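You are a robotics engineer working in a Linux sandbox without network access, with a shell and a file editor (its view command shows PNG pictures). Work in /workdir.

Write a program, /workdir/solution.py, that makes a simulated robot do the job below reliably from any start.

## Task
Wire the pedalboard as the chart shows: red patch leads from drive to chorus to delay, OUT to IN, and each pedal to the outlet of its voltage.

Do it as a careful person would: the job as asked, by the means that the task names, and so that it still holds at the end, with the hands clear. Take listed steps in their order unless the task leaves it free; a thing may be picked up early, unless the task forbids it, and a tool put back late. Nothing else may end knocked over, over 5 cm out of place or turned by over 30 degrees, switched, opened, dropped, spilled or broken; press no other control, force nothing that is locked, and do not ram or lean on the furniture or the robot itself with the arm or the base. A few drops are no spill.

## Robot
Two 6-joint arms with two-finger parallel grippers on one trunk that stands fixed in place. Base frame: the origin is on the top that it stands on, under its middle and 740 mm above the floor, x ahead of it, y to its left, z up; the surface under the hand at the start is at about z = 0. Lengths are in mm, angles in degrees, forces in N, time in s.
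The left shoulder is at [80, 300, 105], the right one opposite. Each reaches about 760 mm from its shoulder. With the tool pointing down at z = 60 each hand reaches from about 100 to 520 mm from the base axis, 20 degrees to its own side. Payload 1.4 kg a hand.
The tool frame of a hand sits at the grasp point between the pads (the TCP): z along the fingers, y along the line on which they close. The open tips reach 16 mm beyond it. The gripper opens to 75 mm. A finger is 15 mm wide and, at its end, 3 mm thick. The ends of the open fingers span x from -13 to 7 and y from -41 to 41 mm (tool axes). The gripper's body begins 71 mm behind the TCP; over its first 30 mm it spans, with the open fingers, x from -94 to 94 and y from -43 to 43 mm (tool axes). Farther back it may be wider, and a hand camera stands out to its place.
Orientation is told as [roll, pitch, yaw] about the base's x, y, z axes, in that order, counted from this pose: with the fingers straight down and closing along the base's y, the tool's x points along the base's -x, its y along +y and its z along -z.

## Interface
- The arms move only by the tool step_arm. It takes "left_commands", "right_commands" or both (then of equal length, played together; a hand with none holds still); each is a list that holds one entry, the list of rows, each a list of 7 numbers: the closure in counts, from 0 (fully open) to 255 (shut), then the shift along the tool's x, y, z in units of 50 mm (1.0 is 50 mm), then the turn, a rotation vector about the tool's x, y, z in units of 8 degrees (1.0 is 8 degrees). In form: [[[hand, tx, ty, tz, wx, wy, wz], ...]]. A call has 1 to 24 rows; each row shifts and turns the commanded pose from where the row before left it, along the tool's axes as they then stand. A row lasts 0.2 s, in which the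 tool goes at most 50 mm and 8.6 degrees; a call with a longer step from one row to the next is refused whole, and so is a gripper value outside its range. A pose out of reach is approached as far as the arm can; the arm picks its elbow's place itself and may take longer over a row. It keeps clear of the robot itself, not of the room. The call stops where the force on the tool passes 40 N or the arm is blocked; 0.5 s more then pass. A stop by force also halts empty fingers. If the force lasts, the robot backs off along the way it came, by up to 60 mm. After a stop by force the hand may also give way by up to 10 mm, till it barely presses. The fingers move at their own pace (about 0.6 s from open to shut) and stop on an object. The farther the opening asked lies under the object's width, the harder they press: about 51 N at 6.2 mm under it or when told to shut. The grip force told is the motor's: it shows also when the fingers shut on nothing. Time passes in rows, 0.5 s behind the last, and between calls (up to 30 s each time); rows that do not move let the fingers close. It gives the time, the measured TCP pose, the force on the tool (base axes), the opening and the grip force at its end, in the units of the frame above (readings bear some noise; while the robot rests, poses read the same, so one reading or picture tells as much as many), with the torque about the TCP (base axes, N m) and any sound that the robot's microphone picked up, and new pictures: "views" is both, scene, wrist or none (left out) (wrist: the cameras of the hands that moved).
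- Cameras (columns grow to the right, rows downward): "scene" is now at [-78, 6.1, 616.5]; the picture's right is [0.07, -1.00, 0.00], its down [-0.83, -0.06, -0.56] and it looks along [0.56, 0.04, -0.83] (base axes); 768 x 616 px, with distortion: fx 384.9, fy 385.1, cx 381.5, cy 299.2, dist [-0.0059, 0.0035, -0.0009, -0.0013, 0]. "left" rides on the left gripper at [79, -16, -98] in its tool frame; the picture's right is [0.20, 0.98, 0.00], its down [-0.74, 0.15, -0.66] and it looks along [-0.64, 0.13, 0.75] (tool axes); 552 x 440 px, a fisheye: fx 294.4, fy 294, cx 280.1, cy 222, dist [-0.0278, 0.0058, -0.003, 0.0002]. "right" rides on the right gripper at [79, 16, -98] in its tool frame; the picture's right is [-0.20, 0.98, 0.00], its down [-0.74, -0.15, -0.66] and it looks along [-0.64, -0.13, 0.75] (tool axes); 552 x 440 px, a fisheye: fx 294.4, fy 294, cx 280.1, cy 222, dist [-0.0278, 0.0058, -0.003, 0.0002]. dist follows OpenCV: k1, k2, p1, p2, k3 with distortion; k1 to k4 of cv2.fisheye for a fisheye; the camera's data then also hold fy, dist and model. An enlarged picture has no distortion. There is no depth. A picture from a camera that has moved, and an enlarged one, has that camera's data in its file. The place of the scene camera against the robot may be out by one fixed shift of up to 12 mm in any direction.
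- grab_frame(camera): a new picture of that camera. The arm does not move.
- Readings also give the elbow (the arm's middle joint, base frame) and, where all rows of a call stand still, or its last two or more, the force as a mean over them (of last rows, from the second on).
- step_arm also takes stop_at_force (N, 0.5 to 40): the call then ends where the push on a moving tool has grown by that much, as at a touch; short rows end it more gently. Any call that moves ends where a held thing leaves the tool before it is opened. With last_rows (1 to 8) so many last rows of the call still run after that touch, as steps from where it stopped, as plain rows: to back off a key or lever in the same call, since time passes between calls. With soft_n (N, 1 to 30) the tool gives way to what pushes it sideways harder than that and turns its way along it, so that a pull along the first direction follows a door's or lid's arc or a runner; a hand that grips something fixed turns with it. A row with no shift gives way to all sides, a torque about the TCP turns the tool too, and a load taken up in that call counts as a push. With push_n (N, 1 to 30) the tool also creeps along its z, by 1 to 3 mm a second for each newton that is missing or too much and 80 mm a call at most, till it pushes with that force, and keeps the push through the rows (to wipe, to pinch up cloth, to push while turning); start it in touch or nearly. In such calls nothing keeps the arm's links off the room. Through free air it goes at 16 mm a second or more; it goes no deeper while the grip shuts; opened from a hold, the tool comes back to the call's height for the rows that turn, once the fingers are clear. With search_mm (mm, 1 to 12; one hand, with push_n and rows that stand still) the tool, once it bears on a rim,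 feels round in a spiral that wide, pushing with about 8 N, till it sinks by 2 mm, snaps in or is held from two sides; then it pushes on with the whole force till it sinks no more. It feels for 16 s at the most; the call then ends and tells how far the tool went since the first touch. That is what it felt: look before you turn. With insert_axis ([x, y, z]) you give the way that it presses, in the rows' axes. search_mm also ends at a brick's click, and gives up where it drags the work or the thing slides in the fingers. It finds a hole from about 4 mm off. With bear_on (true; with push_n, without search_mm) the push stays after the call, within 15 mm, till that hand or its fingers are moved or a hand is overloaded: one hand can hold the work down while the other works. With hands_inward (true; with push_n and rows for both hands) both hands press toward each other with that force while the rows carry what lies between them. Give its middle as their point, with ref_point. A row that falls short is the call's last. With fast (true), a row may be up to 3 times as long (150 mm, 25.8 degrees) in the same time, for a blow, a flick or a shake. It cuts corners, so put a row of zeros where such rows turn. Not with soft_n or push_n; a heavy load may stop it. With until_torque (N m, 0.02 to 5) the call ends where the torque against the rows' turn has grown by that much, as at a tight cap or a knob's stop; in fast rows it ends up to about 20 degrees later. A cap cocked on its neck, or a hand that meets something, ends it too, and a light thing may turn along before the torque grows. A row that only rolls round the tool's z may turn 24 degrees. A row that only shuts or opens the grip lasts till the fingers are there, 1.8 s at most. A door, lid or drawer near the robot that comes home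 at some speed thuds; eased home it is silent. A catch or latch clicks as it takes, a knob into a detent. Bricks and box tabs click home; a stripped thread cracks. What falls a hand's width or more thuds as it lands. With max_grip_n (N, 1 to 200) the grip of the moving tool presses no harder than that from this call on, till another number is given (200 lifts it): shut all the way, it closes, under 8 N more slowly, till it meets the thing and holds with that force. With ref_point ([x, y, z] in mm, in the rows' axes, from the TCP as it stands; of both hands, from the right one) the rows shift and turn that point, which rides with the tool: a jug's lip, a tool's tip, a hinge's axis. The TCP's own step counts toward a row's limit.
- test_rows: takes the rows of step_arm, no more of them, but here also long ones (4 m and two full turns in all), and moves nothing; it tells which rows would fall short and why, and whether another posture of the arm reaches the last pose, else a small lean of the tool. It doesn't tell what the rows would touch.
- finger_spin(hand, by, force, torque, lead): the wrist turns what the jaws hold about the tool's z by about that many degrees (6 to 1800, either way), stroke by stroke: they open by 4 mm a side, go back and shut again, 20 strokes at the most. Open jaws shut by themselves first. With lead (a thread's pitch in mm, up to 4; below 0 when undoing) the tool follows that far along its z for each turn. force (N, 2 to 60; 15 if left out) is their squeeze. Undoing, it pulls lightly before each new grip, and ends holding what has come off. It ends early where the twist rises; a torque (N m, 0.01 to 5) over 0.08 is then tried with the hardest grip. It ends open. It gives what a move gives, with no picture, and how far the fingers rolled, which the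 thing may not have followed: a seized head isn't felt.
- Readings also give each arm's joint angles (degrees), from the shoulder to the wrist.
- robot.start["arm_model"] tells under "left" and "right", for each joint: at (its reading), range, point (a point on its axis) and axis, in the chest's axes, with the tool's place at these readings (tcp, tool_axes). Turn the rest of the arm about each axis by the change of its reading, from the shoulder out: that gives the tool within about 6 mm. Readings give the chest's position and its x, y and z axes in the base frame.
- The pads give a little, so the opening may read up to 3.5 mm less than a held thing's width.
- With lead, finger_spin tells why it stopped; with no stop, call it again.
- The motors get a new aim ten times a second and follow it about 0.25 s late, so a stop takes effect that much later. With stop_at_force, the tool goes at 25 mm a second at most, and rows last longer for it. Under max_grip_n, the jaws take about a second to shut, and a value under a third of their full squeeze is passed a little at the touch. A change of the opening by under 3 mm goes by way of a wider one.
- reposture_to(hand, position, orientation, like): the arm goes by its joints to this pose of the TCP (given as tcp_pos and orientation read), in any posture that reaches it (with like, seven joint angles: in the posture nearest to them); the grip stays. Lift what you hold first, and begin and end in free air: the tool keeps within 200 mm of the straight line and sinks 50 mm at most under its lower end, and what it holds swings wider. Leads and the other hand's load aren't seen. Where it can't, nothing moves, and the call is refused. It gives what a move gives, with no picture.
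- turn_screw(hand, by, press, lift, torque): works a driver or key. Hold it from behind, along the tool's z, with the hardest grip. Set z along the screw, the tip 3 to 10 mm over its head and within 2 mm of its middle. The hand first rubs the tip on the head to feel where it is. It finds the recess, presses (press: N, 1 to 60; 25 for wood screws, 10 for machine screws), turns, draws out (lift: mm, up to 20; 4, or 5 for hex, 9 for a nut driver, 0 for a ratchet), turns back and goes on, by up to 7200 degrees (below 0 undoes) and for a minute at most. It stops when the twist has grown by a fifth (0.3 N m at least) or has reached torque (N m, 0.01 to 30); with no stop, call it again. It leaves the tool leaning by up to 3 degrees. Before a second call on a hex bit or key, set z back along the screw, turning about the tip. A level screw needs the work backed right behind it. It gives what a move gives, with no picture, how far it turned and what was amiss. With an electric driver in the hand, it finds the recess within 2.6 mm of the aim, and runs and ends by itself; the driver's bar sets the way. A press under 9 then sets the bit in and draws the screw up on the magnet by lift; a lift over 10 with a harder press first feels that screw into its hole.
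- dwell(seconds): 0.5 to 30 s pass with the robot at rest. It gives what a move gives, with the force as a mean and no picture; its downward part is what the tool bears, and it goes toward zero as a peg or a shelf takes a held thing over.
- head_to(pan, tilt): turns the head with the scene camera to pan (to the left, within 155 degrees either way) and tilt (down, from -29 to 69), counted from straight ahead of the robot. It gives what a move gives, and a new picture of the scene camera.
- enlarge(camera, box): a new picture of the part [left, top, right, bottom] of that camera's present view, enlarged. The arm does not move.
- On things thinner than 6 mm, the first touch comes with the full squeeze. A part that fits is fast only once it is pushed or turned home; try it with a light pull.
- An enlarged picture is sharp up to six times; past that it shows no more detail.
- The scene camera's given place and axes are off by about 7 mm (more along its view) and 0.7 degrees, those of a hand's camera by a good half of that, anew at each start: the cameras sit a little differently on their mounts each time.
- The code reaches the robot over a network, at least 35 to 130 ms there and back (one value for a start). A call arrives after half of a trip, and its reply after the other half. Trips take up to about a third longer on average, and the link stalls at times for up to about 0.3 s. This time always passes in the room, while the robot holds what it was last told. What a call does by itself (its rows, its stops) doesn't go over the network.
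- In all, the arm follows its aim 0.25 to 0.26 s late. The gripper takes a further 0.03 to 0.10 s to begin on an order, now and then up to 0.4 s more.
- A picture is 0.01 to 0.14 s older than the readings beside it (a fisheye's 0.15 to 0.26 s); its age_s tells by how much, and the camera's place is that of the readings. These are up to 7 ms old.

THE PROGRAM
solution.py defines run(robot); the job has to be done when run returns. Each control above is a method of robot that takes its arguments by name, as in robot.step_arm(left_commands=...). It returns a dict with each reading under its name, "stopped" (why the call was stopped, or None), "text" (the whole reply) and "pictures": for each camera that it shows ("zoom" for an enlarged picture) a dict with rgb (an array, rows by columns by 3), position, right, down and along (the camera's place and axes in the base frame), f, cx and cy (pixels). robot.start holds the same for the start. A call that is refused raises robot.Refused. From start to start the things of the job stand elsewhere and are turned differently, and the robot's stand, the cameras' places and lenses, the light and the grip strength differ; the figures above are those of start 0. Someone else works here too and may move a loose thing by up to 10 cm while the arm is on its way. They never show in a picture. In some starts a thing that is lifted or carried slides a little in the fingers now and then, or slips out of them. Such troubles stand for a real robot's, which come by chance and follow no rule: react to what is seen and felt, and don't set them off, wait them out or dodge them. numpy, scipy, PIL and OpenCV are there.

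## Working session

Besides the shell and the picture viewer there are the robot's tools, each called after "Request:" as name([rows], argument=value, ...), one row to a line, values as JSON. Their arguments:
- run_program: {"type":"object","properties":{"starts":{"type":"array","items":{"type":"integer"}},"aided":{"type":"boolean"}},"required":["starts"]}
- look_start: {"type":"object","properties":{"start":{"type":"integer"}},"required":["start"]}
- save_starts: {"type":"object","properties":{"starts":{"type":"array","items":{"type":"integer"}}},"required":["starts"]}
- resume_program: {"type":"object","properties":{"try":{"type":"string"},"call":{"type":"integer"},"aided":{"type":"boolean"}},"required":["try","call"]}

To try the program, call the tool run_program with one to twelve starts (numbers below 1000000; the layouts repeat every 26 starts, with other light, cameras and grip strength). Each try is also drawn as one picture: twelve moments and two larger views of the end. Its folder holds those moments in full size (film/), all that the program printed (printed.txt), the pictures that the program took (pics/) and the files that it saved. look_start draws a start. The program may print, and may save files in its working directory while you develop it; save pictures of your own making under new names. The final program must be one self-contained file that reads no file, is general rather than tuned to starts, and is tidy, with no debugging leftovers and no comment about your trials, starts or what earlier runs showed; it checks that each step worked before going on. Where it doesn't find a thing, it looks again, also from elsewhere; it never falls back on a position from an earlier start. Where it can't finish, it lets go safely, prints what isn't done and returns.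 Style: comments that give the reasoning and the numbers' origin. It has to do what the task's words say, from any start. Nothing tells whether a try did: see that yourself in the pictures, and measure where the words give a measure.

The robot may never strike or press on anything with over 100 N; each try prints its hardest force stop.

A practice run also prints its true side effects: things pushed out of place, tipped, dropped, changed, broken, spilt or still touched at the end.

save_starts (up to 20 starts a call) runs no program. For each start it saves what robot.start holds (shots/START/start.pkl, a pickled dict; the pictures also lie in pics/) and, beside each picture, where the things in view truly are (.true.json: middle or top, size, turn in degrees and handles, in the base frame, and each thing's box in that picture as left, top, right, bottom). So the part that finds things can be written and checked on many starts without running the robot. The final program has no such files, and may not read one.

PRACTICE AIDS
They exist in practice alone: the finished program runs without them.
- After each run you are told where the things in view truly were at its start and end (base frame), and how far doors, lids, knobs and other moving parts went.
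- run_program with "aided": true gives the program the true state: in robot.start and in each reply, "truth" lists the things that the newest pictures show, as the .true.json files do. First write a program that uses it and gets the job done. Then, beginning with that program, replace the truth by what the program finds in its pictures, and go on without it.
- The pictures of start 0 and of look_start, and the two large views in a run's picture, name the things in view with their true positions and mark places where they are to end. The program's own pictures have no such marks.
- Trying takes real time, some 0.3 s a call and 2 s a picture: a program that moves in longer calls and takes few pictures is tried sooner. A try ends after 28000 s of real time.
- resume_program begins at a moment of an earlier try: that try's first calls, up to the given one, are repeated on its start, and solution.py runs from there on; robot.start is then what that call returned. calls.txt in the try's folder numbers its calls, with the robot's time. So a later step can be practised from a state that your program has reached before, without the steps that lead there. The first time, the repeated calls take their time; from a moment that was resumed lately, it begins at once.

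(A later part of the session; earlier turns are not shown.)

Request:
run_program(starts=[364,365,366,367,368,369,370,371,372,373,374,375])

```text
start 364: the program ran to its end; ended at 763 s after 698 calls; force stops 0; side effects: none; picture: runs/046_start364/film.png
truly, at the start (base frame, mm): red patch lead middle [158.0, 316.0, 3.0]; patch plug middle [229.0, 239.0, 7.0], turned -14.0 degrees; patch plug middle [195.0, 218.0, 7.0], turned -22.0 degrees; red patch lead middle [331.0, 256.0, 3.0]; patch plug middle [349.0, 153.0, 7.0], turned -47.0 degrees; patch plug middle [309.0, 154.0, 7.0], turned -55.0 degrees; black power lead middle [218.0, -146.0, 2.0]; black power plug middle [221.0, 5.0, 6.0], turned -1.0 degrees; black power plug middle [261.0, -1.0, 6.0], turned 2.0 degrees; black power lead middle [339.0, -130.0, 2.0]; black power plug middle [314.0, 11.0, 6.0], turned 24.0 degrees; black power plug middle [352.0, 23.0, 6.0], turned 24.0 degrees; black power lead middle [467.0, -275.0, 2.0]; black power plug middle [597.0, -199.0, 6.0], turned -60.0 degrees; black power plug middle [612.0, -236.0, 6.0], turned -56.0 degrees; pedalboard middle [458.0, 83.0, 40.0], turned -90.0 degrees
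truly, at the end (base frame, mm): red patch lead middle [285.0, 212.0, 24.0]; patch plug middle [380.0, 181.0, 40.0], turned -87.0 degrees; patch plug middle [380.0, 239.0, 40.0], turned -89.0 degrees; red patch lead middle [279.0, 93.0, 27.0]; patch plug middle [381.0, 121.0, 40.0], turned -88.0 degrees; patch plug middle [381.0, 63.0, 40.0], turned 18.0 degrees; black power lead middle [253.0, 45.0, 24.0]; black power plug middle [374.0, 151.0, 40.0], turned -91.0 degrees; black power plug middle [375.0, -59.0, 40.0], turned -79.0 degrees; black power lead middle [307.0, 81.0, 28.0]; black power plug middle [375.0, -131.0, 40.0], turned -87.0 degrees; black power plug middle [374.0, 269.0, 40.0], turned 91.0 degrees; black power lead middle [240.0, -44.0, 18.0]; black power plug middle [375.0, -95.0, 40.0], turned 88.0 degrees; black power plug middle [374.0, 33.0, 41.0], turned -156.0 degrees; pedalboard middle [458.0, 83.0, 40.0], turned -90.0 degrees

start 365: the program ran to its end; ended at 750 s after 638 calls; force stops 0; side effects: none; picture: runs/046_start365/film.png
truly, at the start (base frame, mm): red patch lead middle [180.0, 204.0, 3.0]; patch plug middle [220.0, 107.0, 7.0], turned -34.0 degrees; patch plug middle [181.0, 100.0, 7.0], turned -42.0 degrees; red patch lead middle [346.0, 268.0, 3.0]; patch plug middle [348.0, 163.0, 7.0], turned -56.0 degrees; patch plug middle [308.0, 170.0, 7.0], turned -64.0 degrees; black power lead middle [250.0, -223.0, 4.0]; black power plug middle [226.0, -73.0, 6.0], turned 3.0 degrees; black power plug middle [266.0, -75.0, 5.0], turned 3.0 degrees; black power lead middle [321.0, -199.0, 2.0]; black power plug middle [313.0, -48.0, 6.0], turned 3.0 degrees; black power plug middle [352.0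, -52.0, 6.0], turned 9.0 degrees; black power lead middle [271.0, -328.0, 3.0]; black power plug middle [420.0, -300.0, 6.0], turned -85.0 degrees; black power plug middle [422.0, -340.0, 6.0], turned -60.0 degrees; pedalboard middle [463.0, -12.0, 40.0], turned -89.0 degrees
truly, at the end (base frame, mm): red patch lead middle [285.0, -6.0, 25.0]; patch plug middle [386.0, 25.0, 40.0], turned -88.0 degrees; patch plug middle [386.0, -33.0, 40.0], turned -79.0 degrees; red patch lead middle [283.0, 112.0, 28.0]; patch plug middle [384.0, 143.0, 40.0], turned -88.0 degrees; patch plug middle [385.0, 85.0, 40.0], turned -85.0 degrees; black power lead middle [286.0, -28.0, 28.0]; black power plug middle [383.0, -227.0, 40.0], turned -85.0 degrees; black power plug middle [377.0, 173.0, 40.0], turned -89.0 degrees; black power lead middle [256.0, -55.0, 17.0]; black power plug middle [382.0, -155.0, 40.0], turned -86.0 degrees; black power plug middle [379.0, 55.0, 40.0], turned -89.0 degrees; black power lead middle [248.0, -144.0, 16.0]; black power plug middle [382.0, -191.0, 40.0], turned -95.0 degrees; black power plug middle [381.0, -63.0, 40.0], turned 93.0 degrees; pedalboard middle [463.0, -12.0, 40.0], turned -89.0 degrees

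start 366: the program ran to its end; ended at 730 s after 663 calls; force stops 0; side effects: none; picture: runs/046_start366/film.png
truly, at the start (base frame, mm): red patch lead middle [184.0, 208.0, 3.0]; patch plug middle [263.0, 139.0, 7.0], turned -8.0 degrees; patch plug middle [231.0, 114.0, 7.0], turned -16.0 degrees; red patch lead middle [329.0, 259.0, 3.0]; patch plug middle [355.0, 157.0, 7.0], turned -43.0 degrees; patch plug middle [315.0, 155.0, 7.0], turned -51.0 degrees; black power lead middle [277.0, -196.0, 2.0]; black power plug middle [226.0, -54.0, 6.0], turned 20.0 degrees; black power plug middle [265.0, -46.0, 6.0], turned 23.0 degrees; black power lead middle [367.0, -169.0, 2.0]; black power plug middle [314.0, -39.0, 6.0], turned 39.0 degrees; black power plug middle [348.0, -18.0, 6.0], turned 40.0 degrees; black power lead middle [267.0, -360.0, 2.0]; black power plug middle [417.0, -348.0, 6.0], turned -86.0 degrees; black power plug middle [415.0, -388.0, 6.0], turned -83.0 degrees; pedalboard middle [471.0, 3.0, 40.0], turned -90.0 degrees
truly, at the end (base frame, mm): red patch lead middle [293.0, 11.0, 25.0]; patch plug middle [394.0, 41.0, 40.0], turned -89.0 degrees; patch plug middle [394.0, -17.0, 40.0], turned -78.0 degrees; red patch lead middle [293.0, 130.0, 25.0]; patch plug middle [394.0, 159.0, 40.0], turned -89.0 degrees; patch plug middle [394.0, 101.0, 40.0], turned 83.0 degrees; black power lead middle [262.0, -36.0, 18.0]; black power plug middle [388.0, -139.0, 40.0], turned 82.0 degrees; black power plug middle [388.0, 71.0, 40.0], turned -86.0 degrees; black power lead middle [325.0, -4.0, 27.0]; black power plug middle [388.0, -211.0, 40.0], turned -82.0 degrees; black power plug middle [388.0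, 189.0, 40.0], turned -90.0 degrees; black power lead middle [252.0, -117.0, 24.0]; black power plug middle [388.0, -47.0, 40.0], turned 109.0 degrees; black power plug middle [388.0, -175.0, 40.0], turned -74.0 degrees; pedalboard middle [471.0, 3.0, 40.0], turned -90.0 degrees

start 367: the program ran to its end; ended at 764 s after 669 calls; force stops 0; side effects: none; picture: runs/046_start367/film.png
truly, at the start (base frame, mm): red patch lead middle [266.0, 319.0, 3.0]; patch plug middle [275.0, 214.0, 7.0], turned -52.0 degrees; patch plug middle [235.0, 219.0, 7.0], turned -60.0 degrees; red patch lead middle [199.0, 187.0, 3.0]; patch plug middle [265.0, 105.0, 7.0], turned -18.0 degrees; patch plug middle [229.0, 87.0, 7.0], turned -26.0 degrees; black power lead middle [217.0, -224.0, 2.0]; black power plug middle [227.0, -74.0, 6.0], turned -4.0 degrees; black power plug middle [266.0, -82.0, 6.0], turned 0.0 degrees; black power lead middle [348.0, -148.0, 2.0]; black power plug middle [329.0, 2.0, 6.0], turned 7.0 degrees; black power plug middle [369.0, 1.0, 6.0], turned 10.0 degrees; black power lead middle [472.0, -224.0, 28.0]; black power plug middle [616.0, -242.0, 6.0], turned 53.0 degrees; black power plug middle [600.0, -279.0, 6.0], turned 65.0 degrees; pedalboard middle [465.0, 8.0, 40.0], turned -91.0 degrees
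truly, at the end (base frame, mm): red patch lead middle [289.0, 136.0, 27.0]; patch plug middle [390.0, 165.0, 40.0], turned -90.0 degrees; patch plug middle [390.0, 107.0, 40.0], turned 78.0 degrees; red patch lead middle [288.0, 21.0, 24.0]; patch plug middle [389.0, 47.0, 40.0], turned -90.0 degrees; patch plug middle [388.0, -11.0, 40.0], turned 82.0 degrees; black power lead middle [307.0, -6.0, 31.0]; black power plug middle [385.0, 194.0, 40.0], turned 91.0 degrees; black power plug middle [379.0, -205.0, 40.0], turned -86.0 degrees; black power lead middle [257.0, -29.0, 19.0]; black power plug middle [380.0, -133.0, 40.0], turned -84.0 degrees; black power plug middle [383.0, 77.0, 40.0], turned 89.0 degrees; black power lead middle [256.0, -128.0, 21.0]; black power plug middle [382.0, -41.0, 40.0], turned 89.0 degrees; black power plug middle [380.0, -169.0, 40.0], turned 89.0 degrees; pedalboard middle [466.0, 8.0, 40.0], turned -91.0 degrees
Setback: the right arm was stopped (stopped in row 1 (right hand): the held thing left the tool; the commanded pose is now the measured one)

start 368: the program ran to its end; ended at 682 s after 639 calls; force stops 0; side effects: none; picture: runs/046_start368/film.png
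truly, at the start (base frame, mm): red patch lead middle [178.0, 209.0, 3.0]; patch plug middle [228.0, 117.0, 7.0], turned -28.0 degrees; patch plug middle [190.0, 105.0, 7.0], turned -36.0 degrees; red patch lead middle [340.0, 308.0, 3.0]; patch plug middle [365.0, 207.0, 7.0], turned -43.0 degrees; patch plug middle [326.0, 205.0, 7.0], turned -51.0 degrees; black power lead middle [321.0, -72.0, 2.0]; black power plug middle [310.0, 78.0, 6.0], turned 7.0 degrees; black power plug middle [350.0, 76.0, 6.0], turned 27.0 degrees; black power lead middle [399.0, -148.0, 2.0]; black power plug middle [327.0, -16.0, 6.0], turned -74.0 degrees; black power plug middle [364.0, -1.0, 6.0], turned 44.0 degrees; black power lead middle [315.0, -331.0, 2.0]; black power plug middle [465.0, -342.0, 6.0], turned -94.0 degrees; black power plug middle [457.0, -381.0, 6.0], turned -91.0 degrees; pedalboard middle [471.0, 3.0, 40.0], turned -90.0 degrees
truly, at the end (base frame, mm): red patch lead middle [293.0, 11.0, 28.0]; patch plug middle [394.0, 41.0, 40.0], turned -89.0 degrees; patch plug middle [394.0, -17.0, 40.0], turned -83.0 degrees; red patch lead middle [293.0, 129.0, 27.0]; patch plug middle [394.0, 159.0, 40.0], turned -89.0 degrees; patch plug middle [394.0, 101.0, 40.0], turned -82.0 degrees; black power lead middle [292.0, -11.0, 27.0]; black power plug middle [388.0, -211.0, 40.0], turned -85.0 degrees; black power plug middle [388.0, 189.0, 40.0], turned -88.0 degrees; black power lead middle [359.0, -182.0, 13.0]; black power plug middle [388.0, -175.0, 40.0], turned 86.0 degrees; black power plug middle [388.0, -47.0, 40.0], turned -87.0 degrees; black power lead middle [266.0, -37.0, 26.0]; black power plug middle [388.0, 71.0, 40.0], turned -95.0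 degrees; black power plug middle [388.0, -139.0, 40.0], turned -89.0 degrees; steel rule middle [170.0, 590.0, 201.0], turned 8.0 degrees

start 369: the program ran to its end; ended at 823 s after 777 calls; force stops 0; side effects: none; picture: runs/046_start369/film.png
truly, at the start (base frame, mm): red patch lead middle [216.0, 229.0, 3.0]; patch plug middle [237.0, 127.0, 7.0], turned -45.0 degrees; patch plug middle [197.0, 127.0, 7.0], turned -53.0 degrees; red patch lead middle [354.0, 281.0, 3.0]; patch plug middle [358.0, 177.0, 7.0], turned -55.0 degrees; patch plug middle [318.0, 183.0, 7.0], turned -63.0 degrees; black power lead middle [299.0, -217.0, 7.0]; black power plug middle [218.0, -93.0, 6.0], turned 12.0 degrees; black power plug middle [255.0, -72.0, 5.0], turned 24.0 degrees; black power lead middle [322.0, -136.0, 4.0]; black power plug middle [330.0, 12.0, 5.0], turned -10.0 degrees; black power plug middle [370.0, 8.0, 5.0], turned -9.0 degrees; black power lead middle [309.0, -204.0, 4.0]; black power plug middle [449.0, -262.0, 5.0], turned 54.0 degrees; black power plug middle [425.0, -296.0, 5.0], turned -117.0 degrees; pedalboard middle [471.0, 53.0, 40.0], turned -90.0 degrees
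truly, at the end (base frame, mm): red patch lead middle [293.0, 64.0, 24.0]; patch plug middle [394.0, 91.0, 40.0], turned -89.0 degrees; patch plug middle [394.0, 33.0, 40.0], turned -49.0 degrees; red patch lead middle [293.0, 179.0, 27.0]; patch plug middle [394.0, 209.0, 40.0], turned -89.0 degrees; patch plug middle [394.0, 151.0, 40.0], turned 5.0 degrees; black power lead middle [313.0, 36.0, 31.0]; black power plug middle [388.0, 239.0, 40.0], turned 92.0 degrees; black power plug middle [388.0, -161.0, 40.0], turned 85.0 degrees; black power lead middle [265.0, 11.0, 18.0]; black power plug middle [388.0, -89.0, 40.0], turned -89.0 degrees; black power plug middle [388.0, 121.0, 40.0], turned -86.0 degrees; black power lead middle [249.0, -77.0, 26.0]; black power plug middle [388.0, -125.0, 40.0], turned -90.0 degrees; black power plug middle [388.0, 3.0, 40.0], turned 98.0 degrees; pedalboard middle [471.0, 53.0, 40.0], turned -90.0 degrees

start 370: the program ran to its end; ended at 745 s after 669 calls; force stops 0; side effects: none; picture: runs/046_start370/film.png
truly, at the start (base frame, mm): red patch lead middle [242.0, 355.0, 3.0]; patch plug middle [214.0, 254.0, 7.0], turned -113.0 degrees; patch plug middle [179.0, 272.0, 7.0], turned -39.0 degrees; red patch lead middle [304.0, 413.0, 3.0]; patch plug middle [340.0, 316.0, 7.0], turned -158.0 degrees; patch plug middle [301.0, 308.0, 7.0], turned -3.0 degrees; black power lead middle [277.0, 70.0, 2.0]; black power plug middle [300.0, 216.0, 6.0], turned -7.0 degrees; black power plug middle [339.0, 208.0, 6.0], turned -6.0 degrees; black power lead middle [363.0, -100.0, 2.0]; black power plug middle [311.0, 42.0, 6.0], turned 20.0 degrees; black power plug middle [350.0, 50.0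, 6.0], turned 23.0 degrees; black power lead middle [410.0, -319.0, 2.0]; black power plug middle [520.0, -216.0, 6.0], turned -47.0 degrees; black power plug middle [543.0, -249.0, 6.0], turned -44.0 degrees; pedalboard middle [463.0, 105.0, 40.0], turned -91.0 degrees
truly, at the end (base frame, mm): red patch lead middle [285.0, 115.0, 25.0]; patch plug middle [387.0, 144.0, 40.0], turned -90.0 degrees; patch plug middle [386.0, 86.0, 40.0], turned -88.0 degrees; red patch lead middle [286.0, 234.0, 26.0]; patch plug middle [388.0, 262.0, 40.0], turned -88.0 degrees; patch plug middle [387.0, 204.0, 40.0], turned 66.0 degrees; black power lead middle [255.0, 68.0, 18.0]; black power plug middle [378.0, -36.0, 40.0], turned -84.0 degrees; black power plug middle [381.0, 174.0, 40.0], turned 96.0 degrees; black power lead middle [284.0, 95.0, 27.0]; black power plug middle [377.0, -107.0, 40.0], turned 79.0 degrees; black power plug middle [382.0, 292.0, 40.0], turned -91.0 degrees; black power lead middle [242.0, -11.0, 26.0]; black power plug middle [379.0, 56.0, 41.0], turned -74.0 degrees; black power plug middle [378.0, -72.0, 40.0], turned -93.0 degrees; pedalboard middle [463.0, 105.0, 40.0], turned -91.0 degrees

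start 371: the program ran to its end; ended at 728 s after 630 calls; force stops 0; side effects: none; picture: runs/046_start371/film.png
truly, at the start (base frame, mm): red patch lead middle [214.0, 290.0, 3.0]; patch plug middle [233.0, 187.0, 7.0], turned -34.0 degrees; patch plug middle [193.0, 188.0, 7.0], turned -32.0 degrees; red patch lead middle [280.0, 283.0, 3.0]; patch plug middle [342.0, 199.0, 7.0], turned -101.0 degrees; patch plug middle [306.0, 182.0, 7.0], turned -17.0 degrees; black power lead middle [255.0, -43.0, 3.0]; black power plug middle [183.0, 90.0, 5.0], turned -161.0 degrees; black power plug middle [221.0, 103.0, 5.0], turned -160.0 degrees; black power lead middle [236.0, -97.0, 3.0]; black power plug middle [300.0, 39.0, 6.0], turned -85.0 degrees; black power plug middle [333.0, 17.0, 6.0], turned -24.0 degrees; black power lead middle [450.0, -171.0, 2.0]; black power plug middle [603.0, -163.0, 6.0], turned -106.0 degrees; black power plug middle [588.0, -199.0, 6.0], turned -106.0 degrees; pedalboard middle [471.0, 103.0, 40.0], turned -90.0 degrees
truly, at the end (base frame, mm): red patch lead middle [293.0, 111.0, 25.0]; patch plug middle [394.0, 141.0, 40.0], turned -89.0 degrees; patch plug middle [394.0, 83.0, 40.0], turned 83.0 degrees; red patch lead middle [293.0, 229.0, 27.0]; patch plug middle [394.0, 259.0, 40.0], turned -89.0 degrees; patch plug middle [394.0, 201.0, 40.0], turned -54.0 degrees; black power lead middle [263.0, 64.0, 17.0]; black power plug middle [388.0, -39.0, 40.0], turned 84.0 degrees; black power plug middle [388.0, 171.0, 40.0], turned -84.0 degrees; black power lead middle [295.0, 90.0, 28.0]; black power plug middle [388.0, -111.0, 40.0], turned -82.0 degrees; black power plug middle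 [388.0, 289.0, 40.0], turned -82.0 degrees; black power lead middle [251.0, -22.0, 27.0]; black power plug middle [388.0, 53.0, 41.0], turned -79.0 degrees; black power plug middle [388.0, -75.0, 40.0], turned -85.0 degrees; pedalboard middle [471.0, 103.0, 40.0], turned -90.0 degrees

start 372: the program ran to its end; ended at 1039 s after 914 calls; force stops 0; side effects: none; picture: runs/046_start372/film.png
truly, at the start (base frame, mm): red patch lead middle [144.0, 331.0, 3.0]; patch plug middle [204.0, 246.0, 7.0], turned -22.0 degrees; patch plug middle [167.0, 230.0, 7.0], turned -30.0 degrees; red patch lead middle [267.0, 366.0, 3.0]; patch plug middle [301.0, 267.0, 7.0], turned -38.0 degrees; patch plug middle [262.0, 262.0, 7.0], turned -45.0 degrees; black power lead middle [228.0, -26.0, 4.0]; black power plug middle [139.0, 96.0, 5.0], turned -150.0 degrees; black power plug middle [172.0, 112.0, 5.0], turned -157.0 degrees; black power lead middle [262.0, -87.0, 7.0]; black power plug middle [269.0, 63.0, 5.0], turned 166.0 degrees; black power plug middle [306.0, 56.0, 5.0], turned 176.0 degrees; black power lead middle [321.0, -139.0, 4.0]; black power plug middle [473.0, -148.0, 5.0], turned -103.0 degrees; black power plug middle [462.0, -188.0, 5.0], turned -103.0 degrees; pedalboard middle [416.0, 204.0, 40.0], turned -91.0 degrees
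truly, at the end (base frame, mm): red patch lead middle [242.0, 334.0, 26.0]; patch plug middle [342.0, 361.0, 40.0], turned -86.0 degrees; patch plug middle [341.0, 303.0, 40.0], turned -90.0 degrees; red patch lead middle [239.0, 215.0, 25.0]; patch plug middle [340.0, 243.0, 40.0], turned -88.0 degrees; patch plug middle [339.0, 185.0, 40.0], turned -87.0 degrees; black power lead middle [238.0, 195.0, 27.0]; black power plug middle [336.0, 391.0, 40.0], turned 95.0 degrees; black power plug middle [330.0, -9.0, 40.0], turned 94.0 degrees; black power lead middle [210.0, 166.0, 17.0]; black power plug middle [331.0, 63.0, 40.0], turned 85.0 degrees; black power plug middle [334.0, 273.0, 40.0], turned -76.0 degrees; black power lead middle [211.0, 61.0, 26.0]; black power plug middle [333.0, 155.0, 40.0], turned -89.0 degrees; black power plug middle [331.0, 27.0, 40.0], turned 69.0 degrees; pedalboard middle [417.0, 204.0, 40.0], turned -91.0 degrees
Setback: the right arm was stopped on its way down
Setback: the power plug doesn't enter its socket
Setback: the power cable isn't where it should be

start 373: the program ran to its end; ended at 796 s after 663 calls; force stops 0; side effects: none; picture: runs/046_start373/film.png
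truly, at the start (base frame, mm): red patch lead middle [228.0, 280.0, 3.0]; patch plug middle [234.0, 176.0, 7.0], turned -54.0 degrees; patch plug middle [195.0, 181.0, 7.0], turned -61.0 degrees; red patch lead middle [284.0, 278.0, 3.0]; patch plug middle [312.0, 177.0, 7.0], turned -41.0 degrees; patch plug middle [272.0, 174.0, 7.0], turned -49.0 degrees; black power lead middle [230.0, -136.0, 3.0]; black power plug middle [176.0, 5.0, 5.0], turned -165.0 degrees; black power plug middle [215.0, 14.0, 5.0], turned -168.0 degrees; black power lead middle [338.0, -94.0, 31.0]; black power plug middle [264.0, 21.0, 5.0], turned 32.0 degrees; black power plug middle [298.0, 41.0, 6.0], turned 39.0 degrees; black power lead middle [186.0, -164.0, 3.0]; black power plug middle [324.0, -218.0, 6.0], turned -126.0 degrees; black power plug middle [307.0, -256.0, 6.0], turned -170.0 degrees; pedalboard middle [415.0, 71.0, 40.0], turned -90.0 degrees
truly, at the end (base frame, mm): red patch lead middle [237.0, 80.0, 24.0]; patch plug middle [338.0, 109.0, 40.0], turned -89.0 degrees; patch plug middle [338.0, 51.0, 40.0], turned 85.0 degrees; red patch lead middle [236.0, 197.0, 28.0]; patch plug middle [338.0, 227.0, 40.0], turned -88.0 degrees; patch plug middle [338.0, 169.0, 40.0], turned 85.0 degrees; black power lead middle [254.0, 54.0, 30.0]; black power plug middle [331.0, 256.0, 40.0], turned 92.0 degrees; black power plug middle [332.0, -143.0, 40.0], turned 85.0 degrees; black power lead middle [221.0, 20.0, 18.0]; black power plug middle [331.0, -71.0, 40.0], turned -83.0 degrees; black power plug middle [331.0, 139.0, 40.0], turned 91.0 degrees; black power lead middle [251.0, 7.0, 22.0]; black power plug middle [331.0, 21.0, 41.0], turned -89.0 degrees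; black power plug middle [332.0, -107.0, 40.0], turned -90.0 degrees; pedalboard middle [415.0, 71.0, 40.0], turned -90.0 degrees

start 374: the program ran to its end; ended at 814 s after 760 calls; force stops 0; side effects: none; picture: runs/046_start374/film.png
truly, at the start (base frame, mm): red patch lead middle [197.0, 378.0, 3.0]; patch plug middle [225.0, 277.0, 7.0], turned -41.0 degrees; patch plug middle [186.0, 274.0, 7.0], turned -49.0 degrees; red patch lead middle [271.0, 326.0, 3.0]; patch plug middle [311.0, 229.0, 7.0], turned -35.0 degrees; patch plug middle [271.0, 222.0, 7.0], turned -43.0 degrees; black power lead middle [186.0, -177.0, 2.0]; black power plug middle [190.0, -26.0, 6.0], turned -2.0 degrees; black power plug middle [230.0, -33.0, 6.0], turned 1.0 degrees; black power lead middle [306.0, -34.0, 2.0]; black power plug middle [212.0, 84.0, 6.0], turned 38.0 degrees; black power plug middle [247.0, 105.0, 6.0], turned 41.0 degrees; black power lead middle [301.0, -335.0, 2.0]; black power plug middle [435.0, -265.0, 6.0], turned -63.0 degrees; black power plug middle [448.0, -303.0, 6.0], turned -60.0 degrees; pedalboard middle [413.0, 60.0, 40.0], turned -90.0 degrees
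truly, at the end (base frame, mm): red patch lead middle [235.0, 186.0, 26.0]; patch plug middle [337.0, 216.0, 40.0], turned -87.0 degrees; patch plug middle [337.0, 158.0, 40.0], turned 86.0 degrees; red patch lead middle [235.0, 71.0, 27.0]; patch plug middle [336.0, 98.0, 40.0], turned -89.0 degrees; patch plug middle [336.0, 40.0, 40.0], turned 83.0 degrees; black power lead middle [207.0, 18.0, 22.0]; black power plug middle [330.0, 128.0, 40.0], turned -92.0 degrees; black power plug middle [329.0, -82.0, 40.0], turned -87.0 degrees; black power lead middle [238.0, 49.0, 28.0]; black power plug middle [329.0, -154.0, 40.0], turned -88.0 degrees; black power plug middle [331.0, 246.0, 40.0], turned -90.0 degrees; black power lead middle [204.0, -87.0, 18.0]; black power plug middle [329.0, -118.0, 40.0], turned -97.0 degrees; black power plug middle [330.0, 9.0, 40.0], turned 90.0 degrees; pedalboard middle [413.0, 59.0, 40.0], turned -90.0 degrees

start 375: the program ran to its end; ended at 755 s after 684 calls; force stops 0; side effects: none; picture: runs/046_start375/film.png
truly, at the start (base frame, mm): red patch lead middle [224.0, 233.0, 5.0]; patch plug middle [188.0, 135.0, 7.0], turned -31.0 degrees; patch plug middle [162.0, 150.0, 7.0], turned -28.0 degrees; red patch lead middle [273.0, 207.0, 3.0]; patch plug middle [292.0, 105.0, 7.0], turned -162.0 degrees; patch plug middle [259.0, 104.0, 7.0], turned -56.0 degrees; black power lead middle [228.0, -197.0, 3.0]; black power plug middle [210.0, -46.0, 5.0], turned 4.0 degrees; black power plug middle [253.0, -49.0, 5.0], turned -2.0 degrees; black power lead middle [289.0, -172.0, 2.0]; black power plug middle [297.0, -22.0, 6.0], turned 30.0 degrees; black power plug middle [336.0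, -28.0, 6.0], turned 20.0 degrees; black power lead middle [494.0, -353.0, 2.0]; black power plug middle [605.0, -251.0, 6.0], turned -47.0 degrees; black power plug middle [628.0, -284.0, 6.0], turned -44.0 degrees; pedalboard middle [463.0, -3.0, 40.0], turned -89.0 degrees
truly, at the end (base frame, mm): red patch lead middle [289.0, 124.0, 30.0]; patch plug middle [384.0, 152.0, 40.0], turned 92.0 degrees; patch plug middle [384.0, 95.0, 40.0], turned 93.0 degrees; red patch lead middle [286.0, 3.0, 24.0]; patch plug middle [386.0, 34.0, 40.0], turned -88.0 degrees; patch plug middle [387.0, -24.0, 40.0], turned -79.0 degrees; black power lead middle [286.0, -15.0, 29.0]; black power plug middle [383.0, -217.0, 40.0], turned 81.0 degrees; black power plug middle [378.0, 182.0, 40.0], turned -88.0 degrees; black power lead middle [256.0, -45.0, 17.0]; black power plug middle [382.0, -146.0, 40.0], turned 78.0 degrees; black power plug middle [379.0, 64.0, 40.0], turned -80.0 degrees; black power lead middle [245.0, -125.0, 24.0]; black power plug middle [381.0, -54.0, 40.0], turned -93.0 degrees; black power plug middle [382.0, -182.0, 40.0], turned -72.0 degrees; steel rule middle [170.0, 590.0, 201.0], turned 8.0 degrees
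Setback: the left hand holds 0.3 mm instead of 13.7
```

```bash
cd /workdir; for s in 367 372 375; do echo == $s; cat runs/046_start$s/printed.txt; ls runs/046_start$s; done; head -5 runs/046_start375/calls.txt | cut -c1-300; grep -n -i "thud\|left the tool\|stopped" runs/046_start*/calls.txt | cut -c1-260 | head -20
```

```text
== 367
Setback: the right arm was stopped (stopped in row 1 (right hand): the held thing left the tool; the commanded pose is now the measured one)
calls.txt
film
film.png
pics
printed.txt
solution.py
== 372
Setback: the right arm was stopped on its way down
Setback: the power plug doesn't enter its socket
Setback: the power cable isn't where it should be
calls.txt
film
film.png
pics
printed.txt
solution.py
== 375
Setback: the left hand holds 0.3 mm instead of 13.7
calls.txt
film
film.png
pics
printed.txt
solution.py
1 2.0 s step_arm
2 4.0 s step_arm
3 5.0 s head_to
4 5.3 s enlarge
5 5.4 s enlarge
```

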